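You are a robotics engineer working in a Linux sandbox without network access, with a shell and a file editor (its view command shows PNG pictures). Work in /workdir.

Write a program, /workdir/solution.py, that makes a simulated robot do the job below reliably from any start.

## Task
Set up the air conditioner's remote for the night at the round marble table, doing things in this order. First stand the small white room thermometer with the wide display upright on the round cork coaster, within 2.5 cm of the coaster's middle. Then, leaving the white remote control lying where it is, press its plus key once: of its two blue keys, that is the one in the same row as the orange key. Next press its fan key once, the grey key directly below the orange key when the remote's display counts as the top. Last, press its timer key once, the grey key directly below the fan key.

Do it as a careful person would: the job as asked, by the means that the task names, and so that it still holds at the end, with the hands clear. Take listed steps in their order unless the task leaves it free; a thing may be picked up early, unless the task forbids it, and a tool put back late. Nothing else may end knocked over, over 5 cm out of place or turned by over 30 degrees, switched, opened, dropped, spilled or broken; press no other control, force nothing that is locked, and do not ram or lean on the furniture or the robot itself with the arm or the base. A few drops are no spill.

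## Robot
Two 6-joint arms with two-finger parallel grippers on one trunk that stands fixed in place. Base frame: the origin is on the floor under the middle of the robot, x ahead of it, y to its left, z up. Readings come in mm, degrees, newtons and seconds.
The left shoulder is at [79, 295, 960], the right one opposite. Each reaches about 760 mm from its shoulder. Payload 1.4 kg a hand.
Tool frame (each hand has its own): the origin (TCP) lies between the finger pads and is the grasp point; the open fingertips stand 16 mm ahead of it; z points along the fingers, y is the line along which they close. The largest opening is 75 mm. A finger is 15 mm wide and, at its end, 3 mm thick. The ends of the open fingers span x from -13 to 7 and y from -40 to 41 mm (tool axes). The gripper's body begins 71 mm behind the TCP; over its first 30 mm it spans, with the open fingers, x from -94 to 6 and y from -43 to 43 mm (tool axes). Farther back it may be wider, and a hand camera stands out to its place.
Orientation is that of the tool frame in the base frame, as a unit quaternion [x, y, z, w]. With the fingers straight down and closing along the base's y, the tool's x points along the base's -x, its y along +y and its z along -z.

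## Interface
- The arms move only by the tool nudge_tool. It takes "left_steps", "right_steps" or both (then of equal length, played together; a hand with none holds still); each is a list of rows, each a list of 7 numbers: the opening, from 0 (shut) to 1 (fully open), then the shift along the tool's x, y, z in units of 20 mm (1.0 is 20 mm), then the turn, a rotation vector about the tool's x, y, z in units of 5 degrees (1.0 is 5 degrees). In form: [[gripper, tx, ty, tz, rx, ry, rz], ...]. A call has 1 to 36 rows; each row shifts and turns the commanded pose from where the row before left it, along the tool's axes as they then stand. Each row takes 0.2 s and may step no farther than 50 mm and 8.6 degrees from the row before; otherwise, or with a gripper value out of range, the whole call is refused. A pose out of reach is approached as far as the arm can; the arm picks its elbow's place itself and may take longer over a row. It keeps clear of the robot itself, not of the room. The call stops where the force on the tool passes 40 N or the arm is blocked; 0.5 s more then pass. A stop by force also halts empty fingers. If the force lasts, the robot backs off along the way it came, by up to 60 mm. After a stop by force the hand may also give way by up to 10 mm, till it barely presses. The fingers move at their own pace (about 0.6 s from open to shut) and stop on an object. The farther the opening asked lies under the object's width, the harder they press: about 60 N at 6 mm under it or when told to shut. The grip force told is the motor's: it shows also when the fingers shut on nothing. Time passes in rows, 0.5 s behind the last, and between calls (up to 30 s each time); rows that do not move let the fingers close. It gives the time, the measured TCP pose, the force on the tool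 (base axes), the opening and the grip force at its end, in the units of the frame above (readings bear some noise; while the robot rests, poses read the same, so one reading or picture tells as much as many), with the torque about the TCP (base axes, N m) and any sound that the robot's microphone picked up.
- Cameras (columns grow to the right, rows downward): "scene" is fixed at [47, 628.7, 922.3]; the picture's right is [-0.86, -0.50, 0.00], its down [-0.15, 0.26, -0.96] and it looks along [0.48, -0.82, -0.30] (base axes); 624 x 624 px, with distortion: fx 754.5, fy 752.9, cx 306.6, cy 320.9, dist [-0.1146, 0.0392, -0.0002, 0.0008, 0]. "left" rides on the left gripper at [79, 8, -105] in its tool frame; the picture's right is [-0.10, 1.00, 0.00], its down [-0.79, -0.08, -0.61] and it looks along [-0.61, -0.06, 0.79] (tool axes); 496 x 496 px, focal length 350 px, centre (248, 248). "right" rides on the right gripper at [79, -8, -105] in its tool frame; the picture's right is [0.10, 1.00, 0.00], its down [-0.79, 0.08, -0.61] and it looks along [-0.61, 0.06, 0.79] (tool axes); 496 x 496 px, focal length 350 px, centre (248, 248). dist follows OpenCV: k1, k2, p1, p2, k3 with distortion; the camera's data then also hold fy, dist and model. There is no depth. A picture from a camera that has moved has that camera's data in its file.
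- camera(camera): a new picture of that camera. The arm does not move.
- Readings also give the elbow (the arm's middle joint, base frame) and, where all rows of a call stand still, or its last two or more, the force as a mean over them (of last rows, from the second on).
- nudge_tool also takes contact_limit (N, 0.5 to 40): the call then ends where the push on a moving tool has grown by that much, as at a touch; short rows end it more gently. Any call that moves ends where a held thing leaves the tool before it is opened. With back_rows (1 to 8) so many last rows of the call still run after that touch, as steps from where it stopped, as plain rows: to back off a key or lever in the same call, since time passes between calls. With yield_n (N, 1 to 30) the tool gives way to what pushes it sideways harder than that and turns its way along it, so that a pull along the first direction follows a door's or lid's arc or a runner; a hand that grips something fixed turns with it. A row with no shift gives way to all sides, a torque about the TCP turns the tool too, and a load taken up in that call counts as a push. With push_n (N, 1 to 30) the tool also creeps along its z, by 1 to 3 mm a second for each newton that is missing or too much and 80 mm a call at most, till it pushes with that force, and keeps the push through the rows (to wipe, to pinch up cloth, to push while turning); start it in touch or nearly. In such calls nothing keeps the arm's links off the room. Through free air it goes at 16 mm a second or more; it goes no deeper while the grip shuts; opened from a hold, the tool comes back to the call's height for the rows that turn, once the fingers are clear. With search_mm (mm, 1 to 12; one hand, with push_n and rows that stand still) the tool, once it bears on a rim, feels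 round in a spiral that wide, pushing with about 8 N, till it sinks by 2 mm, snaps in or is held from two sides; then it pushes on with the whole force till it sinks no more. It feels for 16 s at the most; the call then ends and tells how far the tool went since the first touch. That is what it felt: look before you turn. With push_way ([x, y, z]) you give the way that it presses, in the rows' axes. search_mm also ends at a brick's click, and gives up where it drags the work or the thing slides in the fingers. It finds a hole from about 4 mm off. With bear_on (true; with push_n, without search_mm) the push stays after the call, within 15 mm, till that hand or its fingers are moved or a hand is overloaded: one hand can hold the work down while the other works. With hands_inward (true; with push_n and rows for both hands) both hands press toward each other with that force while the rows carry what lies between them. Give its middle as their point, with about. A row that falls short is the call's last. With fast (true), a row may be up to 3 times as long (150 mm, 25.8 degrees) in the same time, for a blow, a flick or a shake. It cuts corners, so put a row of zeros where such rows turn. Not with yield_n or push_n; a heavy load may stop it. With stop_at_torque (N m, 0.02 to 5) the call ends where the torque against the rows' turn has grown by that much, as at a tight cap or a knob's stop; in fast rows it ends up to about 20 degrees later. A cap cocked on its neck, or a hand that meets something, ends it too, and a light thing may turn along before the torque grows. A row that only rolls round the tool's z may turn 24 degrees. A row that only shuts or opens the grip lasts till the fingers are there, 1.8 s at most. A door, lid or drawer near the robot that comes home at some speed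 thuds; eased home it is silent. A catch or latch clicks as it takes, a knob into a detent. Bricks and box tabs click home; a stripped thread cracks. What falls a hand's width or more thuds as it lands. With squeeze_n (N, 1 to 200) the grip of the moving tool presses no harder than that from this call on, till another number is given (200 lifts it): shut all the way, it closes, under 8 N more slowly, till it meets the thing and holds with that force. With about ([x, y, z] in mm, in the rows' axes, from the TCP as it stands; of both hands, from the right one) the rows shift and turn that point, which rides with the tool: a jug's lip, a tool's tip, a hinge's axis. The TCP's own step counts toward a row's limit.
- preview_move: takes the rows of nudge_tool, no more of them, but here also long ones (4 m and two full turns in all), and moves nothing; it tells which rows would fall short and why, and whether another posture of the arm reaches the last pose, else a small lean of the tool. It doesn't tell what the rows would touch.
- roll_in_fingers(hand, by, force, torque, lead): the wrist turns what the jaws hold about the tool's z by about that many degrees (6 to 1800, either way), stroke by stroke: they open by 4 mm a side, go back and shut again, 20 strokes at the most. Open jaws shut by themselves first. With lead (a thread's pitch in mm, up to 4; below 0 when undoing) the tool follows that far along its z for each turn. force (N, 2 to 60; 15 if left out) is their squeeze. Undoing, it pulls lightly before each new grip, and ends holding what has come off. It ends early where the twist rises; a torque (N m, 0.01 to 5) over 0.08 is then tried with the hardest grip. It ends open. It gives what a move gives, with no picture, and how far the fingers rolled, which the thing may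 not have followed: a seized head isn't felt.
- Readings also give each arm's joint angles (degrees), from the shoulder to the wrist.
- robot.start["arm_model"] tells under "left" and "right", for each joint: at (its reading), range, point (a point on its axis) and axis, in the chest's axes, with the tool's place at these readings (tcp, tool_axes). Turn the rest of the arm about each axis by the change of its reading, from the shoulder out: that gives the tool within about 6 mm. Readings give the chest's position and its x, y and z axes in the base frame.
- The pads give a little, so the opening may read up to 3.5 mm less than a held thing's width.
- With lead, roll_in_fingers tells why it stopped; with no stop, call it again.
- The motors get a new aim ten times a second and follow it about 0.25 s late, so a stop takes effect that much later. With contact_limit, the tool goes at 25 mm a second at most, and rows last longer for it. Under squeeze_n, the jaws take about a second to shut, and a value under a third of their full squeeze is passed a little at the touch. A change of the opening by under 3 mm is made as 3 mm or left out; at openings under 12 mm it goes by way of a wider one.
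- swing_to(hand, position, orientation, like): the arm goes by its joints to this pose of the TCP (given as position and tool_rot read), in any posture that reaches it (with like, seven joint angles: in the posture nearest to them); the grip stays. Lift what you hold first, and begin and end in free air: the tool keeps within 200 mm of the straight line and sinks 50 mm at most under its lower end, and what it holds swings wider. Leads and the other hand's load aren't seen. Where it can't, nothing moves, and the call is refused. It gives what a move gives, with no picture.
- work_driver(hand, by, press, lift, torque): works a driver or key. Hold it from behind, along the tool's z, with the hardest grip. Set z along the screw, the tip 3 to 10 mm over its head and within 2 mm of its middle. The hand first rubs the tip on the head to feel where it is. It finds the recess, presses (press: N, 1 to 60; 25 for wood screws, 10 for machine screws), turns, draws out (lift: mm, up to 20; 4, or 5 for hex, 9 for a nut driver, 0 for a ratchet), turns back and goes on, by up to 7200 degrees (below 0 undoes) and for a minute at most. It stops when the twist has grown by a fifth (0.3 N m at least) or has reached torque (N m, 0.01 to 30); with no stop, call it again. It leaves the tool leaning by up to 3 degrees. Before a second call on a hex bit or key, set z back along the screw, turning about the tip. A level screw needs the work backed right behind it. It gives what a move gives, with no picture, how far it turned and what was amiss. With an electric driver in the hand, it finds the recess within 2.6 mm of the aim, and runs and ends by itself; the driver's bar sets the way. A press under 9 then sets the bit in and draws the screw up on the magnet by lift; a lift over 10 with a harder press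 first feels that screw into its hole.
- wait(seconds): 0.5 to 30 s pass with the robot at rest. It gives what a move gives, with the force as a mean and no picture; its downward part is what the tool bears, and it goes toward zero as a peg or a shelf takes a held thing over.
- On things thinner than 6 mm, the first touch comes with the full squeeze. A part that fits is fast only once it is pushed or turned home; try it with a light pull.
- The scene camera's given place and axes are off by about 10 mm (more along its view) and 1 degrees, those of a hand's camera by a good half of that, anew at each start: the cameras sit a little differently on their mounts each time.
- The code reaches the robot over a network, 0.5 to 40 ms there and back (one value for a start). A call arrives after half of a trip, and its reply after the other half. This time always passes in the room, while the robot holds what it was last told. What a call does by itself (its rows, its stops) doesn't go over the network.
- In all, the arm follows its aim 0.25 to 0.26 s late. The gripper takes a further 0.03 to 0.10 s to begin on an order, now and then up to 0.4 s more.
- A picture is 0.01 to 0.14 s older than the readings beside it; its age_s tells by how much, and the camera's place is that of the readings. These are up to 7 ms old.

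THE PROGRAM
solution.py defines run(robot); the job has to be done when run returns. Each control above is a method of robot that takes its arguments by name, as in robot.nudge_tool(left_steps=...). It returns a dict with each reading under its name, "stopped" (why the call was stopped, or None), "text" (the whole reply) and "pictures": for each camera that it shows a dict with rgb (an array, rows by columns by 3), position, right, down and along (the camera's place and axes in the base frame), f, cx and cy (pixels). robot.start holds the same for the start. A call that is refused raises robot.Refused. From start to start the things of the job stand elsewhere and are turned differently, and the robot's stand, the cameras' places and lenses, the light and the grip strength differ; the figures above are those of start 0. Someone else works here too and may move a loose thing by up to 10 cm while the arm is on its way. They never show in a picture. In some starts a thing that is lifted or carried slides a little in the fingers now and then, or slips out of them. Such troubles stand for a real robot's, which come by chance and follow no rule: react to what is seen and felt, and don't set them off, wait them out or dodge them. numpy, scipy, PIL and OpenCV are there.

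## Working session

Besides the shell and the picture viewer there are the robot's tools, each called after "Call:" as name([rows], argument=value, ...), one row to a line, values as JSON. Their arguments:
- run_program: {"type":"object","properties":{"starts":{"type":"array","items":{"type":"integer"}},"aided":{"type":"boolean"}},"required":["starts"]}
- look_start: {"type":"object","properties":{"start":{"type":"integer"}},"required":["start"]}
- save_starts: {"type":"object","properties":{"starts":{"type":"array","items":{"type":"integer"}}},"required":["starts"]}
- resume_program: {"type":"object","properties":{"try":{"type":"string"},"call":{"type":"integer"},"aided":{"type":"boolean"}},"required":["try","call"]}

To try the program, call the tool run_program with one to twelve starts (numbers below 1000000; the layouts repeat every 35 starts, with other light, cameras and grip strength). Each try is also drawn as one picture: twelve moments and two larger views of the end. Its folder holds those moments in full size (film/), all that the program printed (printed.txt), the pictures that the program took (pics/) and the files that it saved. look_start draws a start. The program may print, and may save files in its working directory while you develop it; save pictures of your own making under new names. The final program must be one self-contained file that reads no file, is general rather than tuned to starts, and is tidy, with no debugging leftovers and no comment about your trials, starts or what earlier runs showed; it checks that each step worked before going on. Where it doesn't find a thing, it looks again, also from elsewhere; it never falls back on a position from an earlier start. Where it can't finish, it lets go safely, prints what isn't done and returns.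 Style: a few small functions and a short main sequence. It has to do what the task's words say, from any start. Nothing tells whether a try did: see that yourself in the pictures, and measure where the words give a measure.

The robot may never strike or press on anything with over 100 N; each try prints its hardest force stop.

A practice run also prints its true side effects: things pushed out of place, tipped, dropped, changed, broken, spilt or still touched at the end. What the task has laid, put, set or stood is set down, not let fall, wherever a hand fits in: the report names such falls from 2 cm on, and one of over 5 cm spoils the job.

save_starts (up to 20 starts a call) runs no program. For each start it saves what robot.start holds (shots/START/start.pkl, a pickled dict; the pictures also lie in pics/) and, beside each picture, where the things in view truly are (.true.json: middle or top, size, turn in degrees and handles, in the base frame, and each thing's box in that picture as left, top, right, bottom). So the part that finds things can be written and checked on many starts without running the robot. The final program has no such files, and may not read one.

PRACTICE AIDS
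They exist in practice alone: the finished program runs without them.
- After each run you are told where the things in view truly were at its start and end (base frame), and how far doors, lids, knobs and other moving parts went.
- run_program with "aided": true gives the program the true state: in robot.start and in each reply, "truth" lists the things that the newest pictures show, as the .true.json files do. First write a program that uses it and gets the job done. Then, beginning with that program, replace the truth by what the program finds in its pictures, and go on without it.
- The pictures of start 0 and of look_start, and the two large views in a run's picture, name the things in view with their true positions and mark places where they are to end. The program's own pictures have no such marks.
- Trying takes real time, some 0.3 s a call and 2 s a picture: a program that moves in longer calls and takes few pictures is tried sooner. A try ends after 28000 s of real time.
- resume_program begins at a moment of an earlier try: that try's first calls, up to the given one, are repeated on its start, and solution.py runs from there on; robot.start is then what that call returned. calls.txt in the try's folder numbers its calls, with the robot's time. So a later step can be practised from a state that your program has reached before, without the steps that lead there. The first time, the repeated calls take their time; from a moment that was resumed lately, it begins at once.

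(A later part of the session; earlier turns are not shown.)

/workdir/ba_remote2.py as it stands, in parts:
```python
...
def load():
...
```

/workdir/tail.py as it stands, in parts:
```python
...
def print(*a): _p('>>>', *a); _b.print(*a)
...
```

Call:
run_program(starts=[59,35,48,44,41,38], aided=true)

```text
start 59: the program ran to its end; ended at 2722 s after 1712 calls; force stops 0; side effects: none; picture: runs/024_start59/film.png
truly, at the start (base frame, mm): room thermometer middle [448.0, 153.0, 592.0], turned -90.0 degrees; coaster top [628.0, 160.0, 556.0], turned 129.0 degrees; white remote plus key middle [518.0, -29.0, 573.0], slid to -0.0 (shut 0.0, open 1.0); white remote fan key middle [496.0, 5.0, 573.0], slid to -0.0 (shut 0.0, open 1.0); white remote timer key middle [477.0, 4.0, 573.0], slid to -0.0 (shut 0.0, open 1.0); white remote light key middle [479.0, -31.0, 573.0], slid to -0.0 (shut 0.0, open 1.0); white remote turbo key middle [478.0, -14.0, 573.0], slid to -0.0 (shut 0.0, open 1.0); white remote minus key middle [498.0, -30.0, 573.0], slid to -0.0 (shut 0.0, open 1.0); white remote swing key middle [497.0, -13.0, 573.0], slid to -0.0 (shut 0.0, open 1.0); white remote mode key middle [517.0, -11.0, 573.0], slid to -0.0 (shut 0.0, open 1.0); white remote control middle [497.0, -13.0, 561.0], turned -86.0 degrees; white remote power key middle [516.0, 6.0, 573.0], slid to -0.0 (shut 0.0, open 1.0); coaster middle [628.0, 160.0, 553.0], turned 129.0 degrees; round marble table middle [545.0, 18.0, 275.0], turned -90.0 degrees; remote stand middle [725.0, -62.0, 600.0], turned -90.0 degrees
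truly, at the end (base frame, mm): room thermometer middle [448.0, 153.0, 592.0], turned -90.0 degrees; coaster top [628.0, 160.0, 556.0], turned 129.0 degrees; white remote plus key middle [513.0, -34.0, 573.0], slid to -0.0 (shut 0.0, open 1.0); white remote fan key middle [491.0, 0.0, 573.0], slid to -0.0 (shut 0.0, open 1.0); white remote timer key middle [472.0, -2.0, 573.0], slid to -0.0 (shut 0.0, open 1.0); white remote turbo key middle [473.0, -19.0, 573.0], slid to -0.0 (shut 0.0, open 1.0); white remote swing key middle [492.0, -18.0, 573.0], slid to -0.0 (shut 0.0, open 1.0); white remote power key middle [511.0, 1.0, 573.0], slid to -0.0 (shut 0.0, open 1.0); white remote control middle [493.0, -18.0, 561.0], turned -87.0 degrees; white remote light key middle [474.0, -37.0, 573.0], slid to -0.0 (shut 0.0, open 1.0); white remote mode key middle [512.0, -17.0, 573.0], slid to -0.0 (shut 0.0, open 1.0); white remote minus key middle [493.0, -36.0, 573.0], slid to -0.0 (shut 0.0, open 1.0); round marble table middle [545.0, 19.0, 275.0], turned -90.0 degrees; coaster middle [628.0, 160.0, 553.0], turned 129.0 degrees; remote stand middle [725.0, -62.0, 600.0], turned -90.0 degrees
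truly, parts that move: white remote plus key slides from 0 (shut) to 1 (open) mm: -0 at the start, -0 to -0 on the way, -0 at the end; white remote fan key slides from 0 (shut) to 1 (open) mm: -0 at the start, -0 to -0 on the way, -0 at the end; white remote timer key slides from 0 (shut) to 1 (open) mm: -0 at the start, -0 to -0 on the way, -0 at the end; white remote light key slides from 0 (shut) to 1 (open) mm: -0 at the start, -0 to -0 on the way, -0 at the end; white remote turbo key slides from 0 (shut) to 1 (open) mm: -0 at the start, -0 to -0 on the way, -0 at the end; white remote minus key slides from 0 (shut) to 1 (open) mm: -0 at the start, -0 to -0 on the way, -0 at the end; white remote swing key slides from 0 (shut) to 1 (open) mm: -0 at the start, -0 to -0 on the way, -0 at the end; white remote mode key slides from 0 (shut) to 1 (open) mm: -0 at the start, -0 to -0 on the way, -0 at the end
heard  looks 0

start 35: the program ran to its end; ended at 2758 s after 1685 calls; force stops 0; side effects: none; picture: runs/024_start35/film.png
truly, at the start (base frame, mm): room thermometer middle [434.0, 161.0, 592.0], turned -90.0 degrees; coaster top [630.0, 81.0, 556.0], turned -135.0 degrees; white remote plus key middle [518.0, -79.0, 573.0], slid to -0.0 (shut 0.0, open 1.0); white remote fan key middle [496.0, -45.0, 573.0], slid to -0.0 (shut 0.0, open 1.0); white remote timer key middle [477.0, -46.0, 573.0], slid to -0.0 (shut 0.0, open 1.0); white remote light key middle [479.0, -82.0, 573.0], slid to -0.0 (shut 0.0, open 1.0); white remote turbo key middle [478.0, -64.0, 573.0], slid to -0.0 (shut 0.0, open 1.0); white remote minus key middle [498.0, -80.0, 573.0], slid to -0.0 (shut 0.0, open 1.0); white remote swing key middle [497.0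, -63.0, 573.0], slid to -0.0 (shut 0.0, open 1.0); white remote mode key middle [517.0, -61.0, 573.0], slid to -0.0 (shut 0.0, open 1.0); white remote control middle [497.0, -63.0, 561.0], turned -86.0 degrees; white remote power key middle [516.0, -44.0, 573.0], slid to -0.0 (shut 0.0, open 1.0); round marble table middle [544.0, -32.0, 275.0], turned -90.0 degrees; remote stand middle [724.0, -112.0, 600.0], turned -90.0 degrees; coaster middle [630.0, 81.0, 553.0], turned -135.0 degrees
truly, at the end (base frame, mm): room thermometer middle [434.0, 161.0, 592.0], turned -90.0 degrees; coaster top [630.0, 81.0, 556.0], turned -135.0 degrees; white remote plus key middle [551.0, -64.0, 573.0], slid to -0.0 (shut 0.0, open 1.0); white remote fan key middle [530.0, -30.0, 573.0], slid to -0.0 (shut 0.0, open 1.0); white remote timer key middle [511.0, -31.0, 573.0], slid to -0.0 (shut 0.0, open 1.0); white remote turbo key middle [511.0, -49.0, 573.0], slid to -0.0 (shut 0.0, open 1.0); white remote swing key middle [530.0, -48.0, 573.0], slid to -0.0 (shut 0.0, open 1.0); white remote power key middle [550.0, -29.0, 573.0], slid to -0.0 (shut 0.0, open 1.0); white remote mode key middle [550.0, -47.0, 573.0], slid to -0.0 (shut 0.0, open 1.0); white remote control middle [531.0, -48.0, 561.0], turned -87.0 degrees; white remote light key middle [512.0, -66.0, 573.0], slid to -0.0 (shut 0.0, open 1.0); white remote minus key middle [531.0, -65.0, 573.0], slid to -0.0 (shut 0.0, open 1.0); round marble table middle [545.0, -32.0, 275.0], turned -90.0 degrees; coaster middle [630.0, 81.0, 553.0], turned -135.0 degrees; remote stand middle [724.0, -112.0, 600.0], turned -90.0 degrees
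truly, parts that move: white remote plus key slides from 0 (shut) to 1 (open) mm: -0 at the start, -0 to 0.3 on the way, -0 at the end; white remote fan key slides from 0 (shut) to 1 (open) mm: -0 at the start, -0 to -0 on the way, -0 at the end; white remote timer key slides from 0 (shut) to 1 (open) mm: -0 at the start, -0 to -0 on the way, -0 at the end; white remote light key slides from 0 (shut) to 1 (open) mm: -0 at the start, -0 to -0 on the way, -0 at the end; white remote turbo key slides from 0 (shut) to 1 (open) mm: -0 at the start, -0 to -0 on the way, -0 at the end; white remote minus key slides from 0 (shut) to 1 (open) mm: -0 at the start, -0 to -0 on the way, -0 at the end; white remote swing key slides from 0 (shut) to 1 (open) mm: -0 at the start, -0 to -0 on the way, -0 at the end; white remote mode key slides from 0 (shut) to 1 (open) mm: -0 at the start, -0 to -0 on the way, -0 at the end
heard  looks 0

start 48: the program ran to its end; ended at 2737 s after 1699 calls; force stops 0; side effects: none; picture: runs/024_start48/film.png
truly, at the start (base frame, mm): room thermometer middle [430.0, 31.0, 592.0], turned -90.0 degrees; coaster top [642.0, 40.0, 556.0], turned -80.0 degrees; white remote plus key middle [518.0, -129.0, 573.0], slid to -0.0 (shut 0.0, open 1.0); white remote fan key middle [496.0, -95.0, 573.0], slid to -0.0 (shut 0.0, open 1.0); white remote timer key middle [477.0, -96.0, 573.0], slid to -0.0 (shut 0.0, open 1.0); white remote light key middle [479.0, -132.0, 573.0], slid to -0.0 (shut 0.0, open 1.0); white remote turbo key middle [478.0, -114.0, 573.0], slid to -0.0 (shut 0.0, open 1.0); white remote battery lid middle [448.0, -116.0, 552.0], slid to 0.0 (shut 0.0, open 54.0); white remote minus key middle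 [498.0, -130.0, 573.0], slid to -0.0 (shut 0.0, open 1.0); white remote swing key middle [497.0, -113.0, 573.0], slid to -0.0 (shut 0.0, open 1.0); white remote control middle [497.0, -113.0, 561.0], turned -86.0 degrees; white remote mode key middle [517.0, -111.0, 573.0], slid to -0.0 (shut 0.0, open 1.0); white remote power key middle [516.0, -94.0, 573.0], slid to -0.0 (shut 0.0, open 1.0); round marble table middle [544.0, -82.0, 275.0], turned -90.0 degrees; coaster middle [642.0, 40.0, 553.0], turned -80.0 degrees; remote stand middle [724.0, -162.0, 600.0], turned -90.0 degrees
truly, at the end (base frame, mm): room thermometer middle [430.0, 31.0, 592.0], turned -90.0 degrees; coaster top [642.0, 40.0, 556.0], turned -80.0 degrees; white remote plus key middle [514.0, -133.0, 573.0], slid to -0.0 (shut 0.0, open 1.0); white remote fan key middle [492.0, -99.0, 573.0], slid to -0.0 (shut 0.0, open 1.0); white remote timer key middle [473.0, -100.0, 573.0], slid to -0.0 (shut 0.0, open 1.0); white remote turbo key middle [474.0, -118.0, 573.0], slid to -0.0 (shut 0.0, open 1.0); white remote swing key middle [493.0, -116.0, 573.0], slid to -0.0 (shut 0.0, open 1.0); white remote power key middle [512.0, -97.0, 573.0], slid to -0.0 (shut 0.0, open 1.0); white remote mode key middle [513.0, -115.0, 573.0], slid to -0.0 (shut 0.0, open 1.0); white remote control middle [493.0, -116.0, 561.0], turned -86.0 degrees; white remote light key middle [475.0, -135.0, 573.0], slid to -0.0 (shut 0.0, open 1.0); white remote minus key middle [494.0, -134.0, 573.0], slid to -0.0 (shut 0.0, open 1.0); round marble table middle [544.0, -82.0, 275.0], turned -90.0 degrees; coaster middle [642.0, 40.0, 553.0], turned -80.0 degrees; remote stand middle [724.0, -162.0, 600.0], turned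 -90.0 degrees
truly, parts that move: white remote plus key slides from 0 (shut) to 1 (open) mm: -0 at the start, -0 to -0 on the way, -0 at the end; white remote fan key slides from 0 (shut) to 1 (open) mm: -0 at the start, -0 to -0 on the way, -0 at the end; white remote timer key slides from 0 (shut) to 1 (open) mm: -0 at the start, -0 to -0 on the way, -0 at the end; white remote light key slides from 0 (shut) to 1 (open) mm: -0 at the start, -0 to -0 on the way, -0 at the end; white remote turbo key slides from 0 (shut) to 1 (open) mm: -0 at the start, -0 to -0 on the way, -0 at the end; white remote battery lid slides from 0 (shut) to 54 (open) mm: 0 at the start, 0 to 0 on the way, 0 at the end; white remote minus key slides from 0 (shut) to 1 (open) mm: -0 at the start, -0 to -0 on the way, -0 at the end; white remote swing key slides from 0 (shut) to 1 (open) mm: -0 at the start, -0 to -0 on the way, -0 at the end
heard  looks 0

start 44: the program ran to its end; ended at 2799 s after 1764 calls; force stops 0; side effects: none; picture: runs/024_start44/film.png
truly, at the start (base frame, mm): room thermometer middle [309.0, 111.0, 592.0], turned -90.0 degrees; coaster top [480.0, 139.0, 556.0], turned 42.0 degrees; white remote plus key middle [418.0, -29.0, 573.0], slid to -0.0 (shut 0.0, open 1.0); white remote fan key middle [396.0, 5.0, 573.0], slid to -0.0 (shut 0.0, open 1.0); white remote timer key middle [377.0, 4.0, 573.0], slid to -0.0 (shut 0.0, open 1.0); white remote minus key middle [398.0, -30.0, 573.0], slid to -0.0 (shut 0.0, open 1.0); white remote light key middle [379.0, -31.0, 573.0], slid to -0.0 (shut 0.0, open 1.0); white remote swing key middle [397.0, -13.0, 573.0], slid to -0.0 (shut 0.0, open 1.0); white remote mode key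 middle [417.0, -11.0, 573.0], slid to -0.0 (shut 0.0, open 1.0); white remote turbo key middle [378.0, -14.0, 573.0], slid to -0.0 (shut 0.0, open 1.0); white remote power key middle [416.0, 6.0, 573.0], slid to -0.0 (shut 0.0, open 1.0); white remote control middle [397.0, -13.0, 561.0], turned -86.0 degrees; remote stand middle [624.0, -62.0, 600.0], turned -90.0 degrees; round marble table middle [445.0, 18.0, 275.0], turned -90.0 degrees; coaster middle [480.0, 139.0, 553.0], turned 42.0 degrees
truly, at the end (base frame, mm): room thermometer middle [309.0, 111.0, 592.0], turned -90.0 degrees; coaster top [480.0, 139.0, 556.0], turned 42.0 degrees; white remote plus key middle [415.0, -31.0, 573.0], slid to -0.0 (shut 0.0, open 1.0); white remote fan key middle [393.0, 2.0, 573.0], slid to -0.0 (shut 0.0, open 1.0); white remote timer key middle [374.0, 1.0, 573.0], slid to -0.0 (shut 0.0, open 1.0); white remote power key middle [413.0, 4.0, 573.0], slid to -0.0 (shut 0.0, open 1.0); white remote swing key middle [394.0, -15.0, 573.0], slid to -0.0 (shut 0.0, open 1.0); white remote turbo key middle [375.0, -17.0, 573.0], slid to -0.0 (shut 0.0, open 1.0); white remote mode key middle [414.0, -14.0, 573.0], slid to -0.0 (shut 0.0, open 1.0); white remote control middle [394.0, -15.0, 561.0], turned -86.0 degrees; white remote minus key middle [395.0, -33.0, 573.0], slid to -0.0 (shut 0.0, open 1.0); white remote light key middle [376.0, -34.0, 573.0], slid to -0.0 (shut 0.0, open 1.0); round marble table middle [445.0, 18.0, 275.0], turned -90.0 degrees; coaster middle [480.0, 139.0, 553.0], turned 42.0 degrees; remote stand middle [624.0, -62.0, 600.0], turned -90.0 degrees
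truly, parts that move: white remote plus key slides from 0 (shut) to 1 (open) mm: -0 at the start, -0 to -0 on the way, -0 at the end; white remote fan key slides from 0 (shut) to 1 (open) mm: -0 at the start, -0 to -0 on the way, -0 at the end; white remote timer key slides from 0 (shut) to 1 (open) mm: -0 at the start, -0 to -0 on the way, -0 at the end; white remote minus key slides from 0 (shut) to 1 (open) mm: -0 at the start, -0 to -0 on the way, -0 at the end; white remote light key slides from 0 (shut) to 1 (open) mm: -0 at the start, -0 to -0 on the way, -0 at the end; white remote swing key slides from 0 (shut) to 1 (open) mm: -0 at the start, -0 to -0 on the way, -0 at the end; white remote mode key slides from 0 (shut) to 1 (open) mm: -0 at the start, -0 to -0 on the way, -0 at the end; white remote turbo key slides from 0 (shut) to 1 (open) mm: -0 at the start, -0 to -0 on the way, -0 at the end
heard  looks 0

start 41: the program ran to its end; ended at 2755 s after 1704 calls; force stops 0; side effects: white remote cell2 was pushed out of place; white remote was pushed out of place; white remote cell1 was pushed out of place; picture: runs/024_start41/film.png
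truly, at the start (base frame, mm): room thermometer middle [366.0, 103.0, 592.0], turned -90.0 degrees; coaster top [478.0, 38.0, 556.0], turned 82.0 degrees; white remote plus key middle [418.0, -129.0, 573.0], slid to -0.0 (shut 0.0, open 1.0); white remote fan key middle [396.0, -95.0, 573.0], slid to -0.0 (shut 0.0, open 1.0); white remote timer key middle [377.0, -96.0, 573.0], slid to -0.0 (shut 0.0, open 1.0); white remote light key middle [379.0, -131.0, 573.0], slid to -0.0 (shut 0.0, open 1.0); white remote minus key middle [398.0, -130.0, 573.0], slid to -0.0 (shut 0.0, open 1.0); white remote turbo key middle [378.0, -114.0, 573.0], slid to -0.0 (shut 0.0, open 1.0); white remote swing key middle [397.0, -113.0, 573.0], slid to -0.0 (shut 0.0, open 1.0); white remote mode key middle [417.0, -111.0, 573.0], slid to -0.0 (shut 0.0, open 1.0); white remote power key middle [416.0, -94.0, 573.0], slid to -0.0 (shut 0.0, open 1.0); white remote control middle [397.0, -113.0, 561.0], turned -86.0 degrees; coaster middle [478.0, 38.0, 553.0], turned 82.0 degrees; remote stand middle [624.0, -162.0, 600.0], turned -90.0 degrees; round marble table middle [444.0, -82.0, 275.0], turned -90.0 degrees
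truly, at the end (base frame, mm): room thermometer middle [366.0, 103.0, 592.0], turned -90.0 degrees; coaster top [478.0, 38.0, 556.0], turned 82.0 degrees; white remote plus key middle [486.0, -95.0, 573.0], slid to -0.0 (shut 0.0, open 1.0); white remote fan key middle [466.0, -60.0, 573.0], slid to -0.0 (shut 0.0, open 1.0); white remote timer key middle [447.0, -60.0, 573.0], slid to -0.0 (shut 0.0, open 1.0); white remote turbo key middle [447.0, -78.0, 573.0], slid to -0.0 (shut 0.0, open 1.0); white remote swing key middle [466.0, -77.0, 573.0], slid to -0.0 (shut 0.0, open 1.0); white remote power key middle [486.0, -60.0, 573.0], slid to -0.0 (shut 0.0, open 1.0); white remote mode key middle [486.0, -77.0, 573.0], slid to -0.0 (shut 0.0, open 1.0); white remote control middle [467.0, -77.0, 561.0], turned -90.0 degrees; white remote light key middle [447.0, -95.0, 573.0], slid to -0.0 (shut 0.0, open 1.0); white remote minus key middle [466.0, -95.0, 573.0], slid to -0.0 (shut 0.0, open 1.0); coaster middle [478.0, 38.0, 553.0], turned 82.0 degrees; round marble table middle [444.0, -82.0, 275.0], turned -90.0 degrees; remote stand middle [624.0, -162.0, 600.0], turned -90.0 degrees
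truly, parts that move: white remote plus key slides from 0 (shut) to 1 (open) mm: -0 at the start, -0 to -0 on the way, -0 at the end; white remote fan key slides from 0 (shut) to 1 (open) mm: -0 at the start, -0 to -0 on the way, -0 at the end; white remote timer key slides from 0 (shut) to 1 (open) mm: -0 at the start, -0 to -0 on the way, -0 at the end; white remote light key slides from 0 (shut) to 1 (open) mm: -0 at the start, -0 to -0 on the way, -0 at the end; white remote minus key slides from 0 (shut) to 1 (open) mm: -0 at the start, -0 to -0 on the way, -0 at the end; white remote turbo key slides from 0 (shut) to 1 (open) mm: -0 at the start, -0 to -0 on the way, -0 at the end; white remote swing key slides from 0 (shut) to 1 (open) mm: -0 at the start, -0 to -0 on the way, -0 at the end; white remote mode key slides from 0 (shut) to 1 (open) mm: -0 at the start, -0 to -0 on the way, -0 at the end
heard  looks 0

start 38: the program ran to its end; ended at 2723 s after 1727 calls; force stops 0; side effects: none; picture: runs/024_start38/film.png
truly, at the start (base frame, mm): room thermometer middle [344.0, 61.0, 592.0], turned -90.0 degrees; coaster top [671.0, 94.0, 556.0], turned 96.0 degrees; white remote plus key middle [468.0, -79.0, 573.0], slid to -0.0 (shut 0.0, open 1.0); white remote fan key middle [446.0, -45.0, 573.0], slid to -0.0 (shut 0.0, open 1.0); white remote timer key middle [427.0, -46.0, 573.0], slid to -0.0 (shut 0.0, open 1.0); white remote light key middle [429.0, -82.0, 573.0], slid to -0.0 (shut 0.0, open 1.0); white remote minus key middle [448.0, -80.0, 573.0], slid to -0.0 (shut 0.0, open 1.0); white remote turbo key middle [428.0, -64.0, 573.0], slid to -0.0 (shut 0.0, open 1.0); white remote power key middle [466.0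, -44.0, 573.0], slid to -0.0 (shut 0.0, open 1.0); white remote swing key middle [447.0, -63.0, 573.0], slid to -0.0 (shut 0.0, open 1.0); white remote mode key middle [467.0, -61.0, 573.0], slid to -0.0 (shut 0.0, open 1.0); white remote control middle [447.0, -63.0, 561.0], turned -86.0 degrees; round marble table middle [494.0, -32.0, 275.0], turned -90.0 degrees; coaster middle [671.0, 94.0, 553.0], turned 96.0 degrees; remote stand middle [674.0, -112.0, 600.0], turned -90.0 degrees
truly, at the end (base frame, mm): room thermometer middle [344.0, 61.0, 592.0], turned -90.0 degrees; coaster top [671.0, 94.0, 556.0], turned 96.0 degrees; white remote plus key middle [509.0, -58.0, 573.0], slid to -0.0 (shut 0.0, open 1.0); white remote fan key middle [488.0, -24.0, 573.0], slid to -0.0 (shut 0.0, open 1.0); white remote timer key middle [469.0, -25.0, 573.0], slid to -0.0 (shut 0.0, open 1.0); white remote turbo key middle [470.0, -42.0, 573.0], slid to -0.0 (shut 0.0, open 1.0); white remote swing key middle [489.0, -41.0, 573.0], slid to -0.0 (shut 0.0, open 1.0); white remote power key middle [508.0, -23.0, 573.0], slid to -0.0 (shut 0.0, open 1.0); white remote control middle [489.0, -41.0, 561.0], turned -87.0 degrees; white remote light key middle [471.0, -60.0, 573.0], slid to -0.0 (shut 0.0, open 1.0); white remote mode key middle [509.0, -40.0, 573.0], slid to -0.0 (shut 0.0, open 1.0); white remote minus key middle [489.0, -59.0, 573.0], slid to -0.0 (shut 0.0, open 1.0); round marble table middle [495.0, -32.0, 275.0], turned -90.0 degrees; remote stand middle [674.0, -112.0, 600.0], turned -90.0 degrees; coaster middle [671.0, 94.0, 553.0], turned 96.0 degrees
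truly, parts that move: white remote plus key slides from 0 (shut) to 1 (open) mm: -0 at the start, -0 to -0 on the way, -0 at the end; white remote fan key slides from 0 (shut) to 1 (open) mm: -0 at the start, -0 to -0 on the way, -0 at the end; white remote timer key slides from 0 (shut) to 1 (open) mm: -0 at the start, -0 to -0 on the way, -0 at the end; white remote light key slides from 0 (shut) to 1 (open) mm: -0 at the start, -0 to -0 on the way, -0 at the end; white remote minus key slides from 0 (shut) to 1 (open) mm: -0 at the start, -0 to -0 on the way, -0 at the end; white remote turbo key slides from 0 (shut) to 1 (open) mm: -0 at the start, -0 to -0 on the way, -0 at the end; white remote power key slides from 0 (shut) to 1 (open) mm: -0 at the start, -0 to -0 on the way, -0 at the end; white remote swing key slides from 0 (shut) to 1 (open) mm: -0 at the start, -0 to -0 on the way, -0 at the end
heard  looks 0
```

```bash
cd /workdir; cat > st2.py <<'E'
import json,glob,sys,numpy as np,collections
from scipy.optimize import minimize
D=[]
for f in sorted(sum((glob.glob(f'runs/{r}_*/res.json') for r in sys.argv[1:]),[])):
    d=json.load(open(f)); ok=[p for p in d if 'n' in p]
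    for a,b in zip(ok,ok[1:]): a['drift']=float(np.hypot(b['rx']-a['rx'],b['ry']-a['ry']))
    for p in ok: p['run']=f.split('/')[1]
    print(f.split('/')[1],dict(collections.Counter(p['n'] for p in ok)),'early',sum(p['early'] for p in ok),dict(collections.Counter(p['trouble'] for p in d if 'trouble' in p)),'el %.0f'%np.mean([p['el'] for p in ok]),'rx',[round(p['rx']) for p in ok[::30]])
    D+=ok
y=np.array([p['n']>1 for p in D]); z=np.array([p['n']==0 for p in D]); print(len(D),'multi',y.sum(),'none',z.sum())
for k in ('lean','true_lean','w','e','speed','depth','up','hold','el','back','height','mx','my'):
    x=np.array([p[k] for p in D]); q=np.quantile(x,np.linspace(0,1,6)) if k!='hold' else np.array([0,.5,1.5,2])
    b=np.clip(np.searchsorted(q,x)-1,0,len(q)-2); print(f'{k:10}',' '.join(f'[{q[i]:.2f}] {y[b==i].sum():2d}/{z[b==i].sum():d}' for i in range(len(q)-1)),f'[{q[-1]:.2f}]')
print({k:sum(p['n']>1 for p in D if p['key']==k) for k in ('plus','fan','timer')})
E
python3 st2.py 024
```

```text
024_start35 {1: 223, 2: 12, 3: 2} early 0 {"the right arm can't get there": 2, 'low': 1} el 67 rx [495, 500, 508, 510, 512, 516, 520, 522]
024_start38 {1: 238, 2: 2} early 0 {} el 84 rx [446, 452, 459, 465, 469, 473, 477, 483]
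024_start41 {1: 228, 2: 10, 0: 2} early 0 {} el 103 rx [393, 403, 414, 424, 438, 446, 452, 461]
024_start44 {1: 237, 2: 3} early 0 {} el 96 rx [396, 397, 398, 397, 397, 397, 395, 396]
024_start48 {1: 235, 2: 4, 3: 1} early 0 {} el 87 rx [497, 497, 496, 496, 495, 494, 494, 494]
024_start59 {1: 219, 2: 17, 4: 2, 3: 1} early 0 {'low': 1} el 65 rx [494, 494, 494, 493, 494, 490, 489, 488]
1436 multi 54 none 2
lean       [24.00] 26/0 [27.47] 13/0 [30.80]  3/1 [33.72]  4/1 [36.81]  8/0 [40.00]
true_lean  [16.03] 28/0 [21.39] 10/0 [24.92]  3/1 [27.93]  3/1 [31.18] 10/0 [37.77]
w          [0.00]  6/0 [0.14]  8/1 [0.29]  9/0 [0.42] 12/1 [0.56] 19/0 [0.70]
e          [0.00]  8/0 [0.12]  7/0 [0.25]  6/0 [0.37] 16/1 [0.49] 17/1 [0.60]
speed      [1.50] 14/0 [1.94]  8/0 [2.31]  8/0 [2.72]  9/0 [3.11] 15/2 [3.50]
depth      [10.50] 13/1 [11.66] 11/0 [12.70]  7/0 [13.81] 12/1 [14.81] 11/0 [15.98]
up         [4.02] 17/1 [6.41] 20/1 [8.84]  3/0 [11.32]  7/0 [13.85]  7/0 [16.00]
hold       [0.00] 15/0 [0.50] 19/2 [1.50] 20/0 [2.00]
el         [29.40] 32/0 [69.60]  4/0 [80.10]  2/0 [89.90]  5/1 [98.30] 11/1 [125.10]
back       [0.75] 11/0 [0.95] 14/0 [1.03] 10/0 [1.09]  4/0 [1.18] 15/2 [1.55]
height     [4.07] 13/0 [8.76] 15/0 [9.44]  5/1 [10.05]  3/1 [10.71] 18/0 [14.92]
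mx         [-2.20] 12/0 [0.06] 14/0 [0.61]  9/1 [1.05]  8/0 [1.51] 11/1 [2.45]
my         [-2.40]  5/0 [-0.72] 12/1 [-0.30] 17/0 [0.07] 10/1 [0.60] 10/0 [2.33]
{'plus': 20, 'fan': 21, 'timer': 13}
```

```bash
cd /workdir && cat vis.py
```

```text
from collections import namedtuple
from contextlib import suppress
from itertools import cycle, islice, product

import cv2
import numpy as np
from scipy.ndimage import map_coordinates
from scipy.spatial.transform import Rotation

UP = np.array([0.0, 0.0, 1.0])
TABLE_Z = 550.0

# ---------------------------------------------------------------- shapes

Pose = namedtuple("Pose", "at axes")
Fit = namedtuple("Fit", "pose match seen")
Model = namedtuple("Model", "name parts probes yaws")
ORIGIN = Pose(np.zeros(3), np.eye(3))


def turn(axis, degrees):
    return Rotation.from_rotvec(np.multiply(axis, degrees), degrees=True).as_matrix()


def placed(pose, points):
    return np.asarray(points, float) @ pose.axes.T + pose.at


def joined(frame, pose):
    """A pose given in a frame, as seen from outside it."""
    return Pose(placed(frame, pose.at), frame.axes @ pose.axes)


def within(frame, pose):
    """A pose as seen from a frame."""
    return Pose((pose.at - frame.at) @ frame.axes, frame.axes.T @ pose.axes)


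def heading(vector):
    return np.degrees(np.arctan2(vector[1], vector[0]))


def flat(direction):
    return turn(UP, direction)[:, 0]


def apart(a, b):
    return np.linalg.norm((a - b)[:2])


def slab(xs, ys, zs, radius):
    """Corner points of an upright prism whose outline is a rounded rectangle."""
    count = 4 * max(3, int(1.5 * radius ** 0.5))
    angles = (np.arange(count) + 0.5) * 2 * np.pi / count
    x = np.where(np.cos(angles) > 0, xs[1] - radius, xs[0] + radius) + radius * np.cos(angles)
    y = np.where(np.sin(angles) > 0, ys[1] - radius, ys[0] + radius) + radius * np.sin(angles)
    return np.vstack([np.c_[x, y, np.full(count, z)] for z in zs])


def block(xs, ys, zs, radius):
    """Surface points of a box with rounded edges."""
    ways = np.array([way for way in product(range(3), repeat=3) if 2 in way]) + 0.01
    ways /= np.linalg.norm(ways, axis=1)[:, None]
    corners = zip(product(xs, ys, zs), product((-1, 1), repeat=3))
    return np.vstack([corner + radius * (ways - 1) * signs for corner, signs in corners])


def disc(radius, zs):
    angles = np.linspace(0, 2 * np.pi, 120, endpoint=False)
    return np.vstack([np.c_[radius * np.cos(angles), radius * np.sin(angles), np.full(120, z)] for z in zs])


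def key_shape(name, length, width, radius):
    x, y, z = KEYS[name]
    return slab((x - length / 2, x + length / 2), (y - width / 2, y + width / 2), (22, z), radius)


KEYS = {"power": (20, 17.6, 23.4), "plus": (20, -17.6, 23.4), "minus": (0.3, -17.6, 23.4),
        "fan": (0.3, 17.6, 23.4), "timer": (-19.4, 17.6, 23.4)}

MARBLE_RADIUS = 271.6
TABLE = Model("table", [("marble edge", disc(MARBLE_RADIUS, [0]))],
              [("marble", disc(245, [0])[::3]), ("wood", disc(290, [0])[::3])], [0])
COASTER = Model("coaster", [("cork", disc(50, [0, 6]))],
                [("cork", np.vstack([disc(40, [6])[::15], disc(18, [6])[::30]])), ("no cork", disc(62, [0])[::15])], [0])
THERMOMETER = Model(
    "thermometer",
    [("white/bright/dark", block((-16, 1.4), (-44.5, 44.5), (5, 84), 5.3)),
     ("white/bright/dark", block((0, 4.4), (-39.4, 39.4), (10, 79.2), 0.3)),
     ("slate", block((-24.4, 25), (-34.4, 34.4), (0, 7), 1.8))],
    [("case", [(-6, y, z) for y in (-38, -20, 0, 20, 38) for z in (20, 50, 78)]),
     ("no marble", [(x, y, 3) for x in (-21, 21) for y in (-30, 0, 30)]),
     ("no case", [(-6, y, z) for y in (-58, 58) for z in (20, 70)])],
    range(0, 180, 15))
REMOTE = Model(
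    "remote",
    [("dark", key_shape("power", 12.3, 13.7, 5.6)), ("dark", key_shape("plus", 12.2, 13.2, 2.6)),
     ("dark", key_shape("minus", 12.2, 13.2, 2.6)), ("bright", slab((34.1, 65.8), (-17.65, 17.65), [22.2], 0.3)),
     ("dark", slab((30, 70), (-22.35, 22.35), [22.1], 5.3))],
    [("green", [(x, y, 22) for x in (38, 50, 62) for y in (-13, 13)]),
     ("slate", [(x, y, 23) for x in (-4, 4, 16, 24) for y in (-22, -13)]),
     ("plastic", [(x, y, 22) for x in (-40, -70) for y in (-20, 20)])],
    range(0, 360, 10))
REMOTE_BODY = [("plastic", block((-81, 81), (-27.5, 27.5), (0, 23), 2))]

FINGERTIP = np.array([(6, 0, 16), (6, 2, 16), (-4, 0, 16), (-4, 2, 16), (6, 0, -3), (6, 6.5, -3), (-27, 0, -3), (-27, 6.5, -3)], float)
FINGER_ROOT = np.array([(6, 0, -3), (6, 6.5, -3), (-27, 0, -3), (-27, 6.5, -3), (6, 0, -60), (6, 33, -60), (-80, 0, -60), (-80, 33, -60)], float)


def fingers(opening, shapes):
    return [("dark", (shape + (0, opening / 2, 0)) * (1, side, 1)) for shape in shapes for side in (1, -1)]


# ---------------------------------------------------------------- vision

def ramp(values, zero, one):
    return np.clip((values - zero) / (one - zero), 0, 1)


def colour_maps(rgb):
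    """How well each pixel suits each material, judged against the marble's own colour."""
    light = cv2.GaussianBlur(rgb.astype(np.float32), (0, 0), 1) + 4
    grey, yellow, red = light[..., 1], np.log(light[..., 1] / light[..., 2]), np.log(light[..., 0] / light[..., 1])
    stone = (grey > 80) & (yellow > 0.1) & (red < 0.2)
    stone[len(stone) // 2:] = False
    if not stone.any():
        stone[:] = True
    grey, yellow, red = grey / np.median(grey[stone]), yellow - np.median(yellow[stone]), red - np.median(red[stone])
    lit, pale = ramp(grey, 0.3, 0.55), ramp(yellow, -0.02, -0.12)
    cork = ramp(cv2.GaussianBlur(red, (0, 0), 1), 0.05, 0.22) * ramp(red, 0.45, 0.35)
    wood = ramp(red, 0.15, 0.3) * ramp(grey, 0.45, 0.3)
    green = ramp(red, -0.04, -0.09) * ramp(yellow, -0.18, -0.12) * lit
    marble = (1 - pale) * lit * (1 - cork) * (1 - green)
    case = np.maximum(pale * lit, green)
    border = np.minimum(cv2.dilate(wood, np.ones((13, 13))), cv2.dilate(marble, np.ones((13, 13)))) > 0.5
    return {"bright": 2 * grey, "dark": -2 * grey, "marble": marble, "no marble": 1 - marble, "wood": wood,
            "marble edge": np.where(border, 2 * grey, np.nan),
            "cork": cork, "no cork": 1 - cork, "white": pale * lit, "case": case, "no case": 1 - case,
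            "slate": ramp(grey, 0.8, 0.2) * ramp(red, 0.2, 0.05), "plastic": ramp(yellow, 0, -0.2) * lit, "green": green}


def camera_pose(picture):
    axes = np.array([picture["right"], picture["down"], picture["along"]]).T
    return Pose(np.array(picture["position"], float), Rotation.from_matrix(axes).as_matrix())


class View:
    """A hand camera's picture, the camera's pose, and which pixels are hidden."""

    def __init__(self, picture):
        self.maps = colour_maps(picture["rgb"])
        self.focal, self.centre = picture["f"], np.array([picture["cx"], picture["cy"]]) - 0.5
        self.camera = camera_pose(picture)
        self.hidden = np.zeros(picture["rgb"].shape[:2], np.uint8)

    def project(self, points):
        local = (points - self.camera.at) @ self.camera.axes
        return self.focal * local[..., :2] / np.maximum(local[..., 2:], 5) + self.centre

    def read(self, image, pixels, outside=0.0):
        return map_coordinates(image, [pixels[..., 1], pixels[..., 0]], order=1, cval=outside, output=np.float32)

    def cover(self, mask, points, margin):
        hull = cv2.convexHull(np.round(self.project(points)).astype(np.int32))
        cv2.fillConvexPoly(mask, hull, 1)
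        cv2.polylines(mask, [hull], True, 1, 2 * margin + 1)

    def hide(self, parts, pose):
        for _, points in parts:
            self.cover(self.hidden, placed(pose, points), 4)


def outline(view, points, hidden):
    """Visible points on a convex body's silhouette, with their outward normals in the picture."""
    pixels = view.project(points)
    start = cv2.convexHull(pixels.astype(np.float32), returnPoints=False)[:, 0]
    end = np.roll(start, -1)
    sides = pixels[end] - pixels[start]
    lengths = np.linalg.norm(sides, axis=1) + 1e-9
    way = np.r_[0, np.cumsum(np.minimum(lengths, 400))]
    marks = np.interp(np.arange(0, way[-1] - 0.1, 2.5), way, np.arange(len(way)))
    side, share = marks.astype(int), marks[:, None] % 1
    samples = (1 - share) * points[start[side]] + share * points[end[side]]
    normals = (sides / lengths[:, None])[side, ::-1] * (1, -1)
    visible = view.read(hidden, view.project(samples), outside=1) == 0
    return samples[visible], normals[visible], len(marks)


def edges(view, parts, pose, reach):
    """Silhouette points, their normals, and how far along each the picture's edge lies (nan: no edge)."""
    hidden, found, total = view.hidden.copy(), [], 0
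    offsets = np.arange(-reach - 1, reach + 1.1, 0.5)
    for cues, shape in parts:
        points, normals, count = outline(view, placed(pose, shape), hidden)
        view.cover(hidden, placed(pose, shape), 1)
        pixels = view.project(points)[:, None] + offsets[:, None] * normals[:, None]
        profiles = np.array([view.read(view.maps[cue], pixels, np.nan) for cue in cues.split("/")])
        profiles[:, view.read(view.hidden, pixels) > 0] = np.nan
        step = np.nan_to_num(profiles[..., :-4] - profiles[..., 4:]).max(axis=0)
        middle = offsets[2:-2]
        best = np.argmax(step * np.exp(-0.5 * (middle / reach) ** 2), axis=1)
        peak = step[np.arange(len(step)), best]
        weight = np.clip(step - 0.6 * peak[:, None], 0, None) * (abs(middle - middle[best, None]) <= 2)
        gap = weight @ middle / (weight.sum(axis=1) + 1e-9)
        found.append((points, normals, np.where(peak > 0.2, gap, np.nan)))
        total += count
    return (*(np.concatenate(column) for column in zip(*found)), total)


def fit(view, parts, pose, prior, slack, reach=16):
    """Pull a model onto the picture's edges; slack (mm, then degrees) is how far it may stray from prior."""
    stiffness = 1 / np.r_[slack[:3], np.radians(slack[3:])] ** 2
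    for reach in np.r_[np.geomspace(reach, 3, 7), 3, 3, 3].round():
        points, normals, gaps, _ = edges(view, parts, pose, reach)
        points, normals, gaps = (a[np.isfinite(gaps)] for a in (points, normals, gaps))
        pull = np.stack([((view.project(points + 0.1 * axis) - view.project(points)) * normals).sum(1) * 10
                         for axis in np.eye(3)], axis=1)
        slopes = np.c_[pull, np.cross(points - pose.at, pull)]
        stray = np.r_[pose.at - prior.at, Rotation.from_matrix(pose.axes @ prior.axes.T).as_rotvec()]
        change = np.zeros(6)
        for _ in range(4):
            weights = 1 / (1 + ((gaps - slopes @ change) / (reach / 3)) ** 2) / (reach / 2) ** 2
            change = np.linalg.solve((slopes.T * weights) @ slopes + np.diag(stiffness),
                                     (slopes.T * weights) @ gaps - stiffness * stray)
        pose = Pose(pose.at + change[:3], Rotation.from_rotvec(change[3:]).as_matrix() @ pose.axes)
    _, _, gaps, total = edges(view, parts, pose, 3)
    return Fit(pose, np.sum(abs(gaps) < 1.6) / max(len(gaps), 30), len(gaps) / max(total, 1))


def guesses(view, model, middle, radius, spacing, count):
    """The most promising upright poses on a level grid round a place, going by colour alone."""
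    steps = np.arange(-radius, radius + 1, spacing)
    grid = np.stack(np.meshgrid(steps, steps, [0]), -1).reshape(-1, 3)
    grid = grid[np.linalg.norm(grid, axis=1) <= radius] + middle
    scores = np.zeros((len(model.yaws), len(grid)))
    for material, probes in model.probes:
        votes = (2 * view.maps[material] - 1) * (view.hidden == 0)
        for row, yaw in zip(scores, model.yaws):
            row += view.read(votes, view.project(grid[:, None] + probes @ turn(UP, yaw).T)).mean(axis=1)
    poses = []
    for _ in range(count):
        row, column = np.unravel_index(scores.argmax(), scores.shape)
        poses.append(Pose(grid[column], turn(UP, model.yaws[row])))
        alike = abs((np.array(model.yaws) - model.yaws[row] + 180) % 360 - 180) <= 30
        scores[np.ix_(alike, np.linalg.norm(grid - grid[column], axis=1) < 6 * spacing)] = -9
    return poses
```

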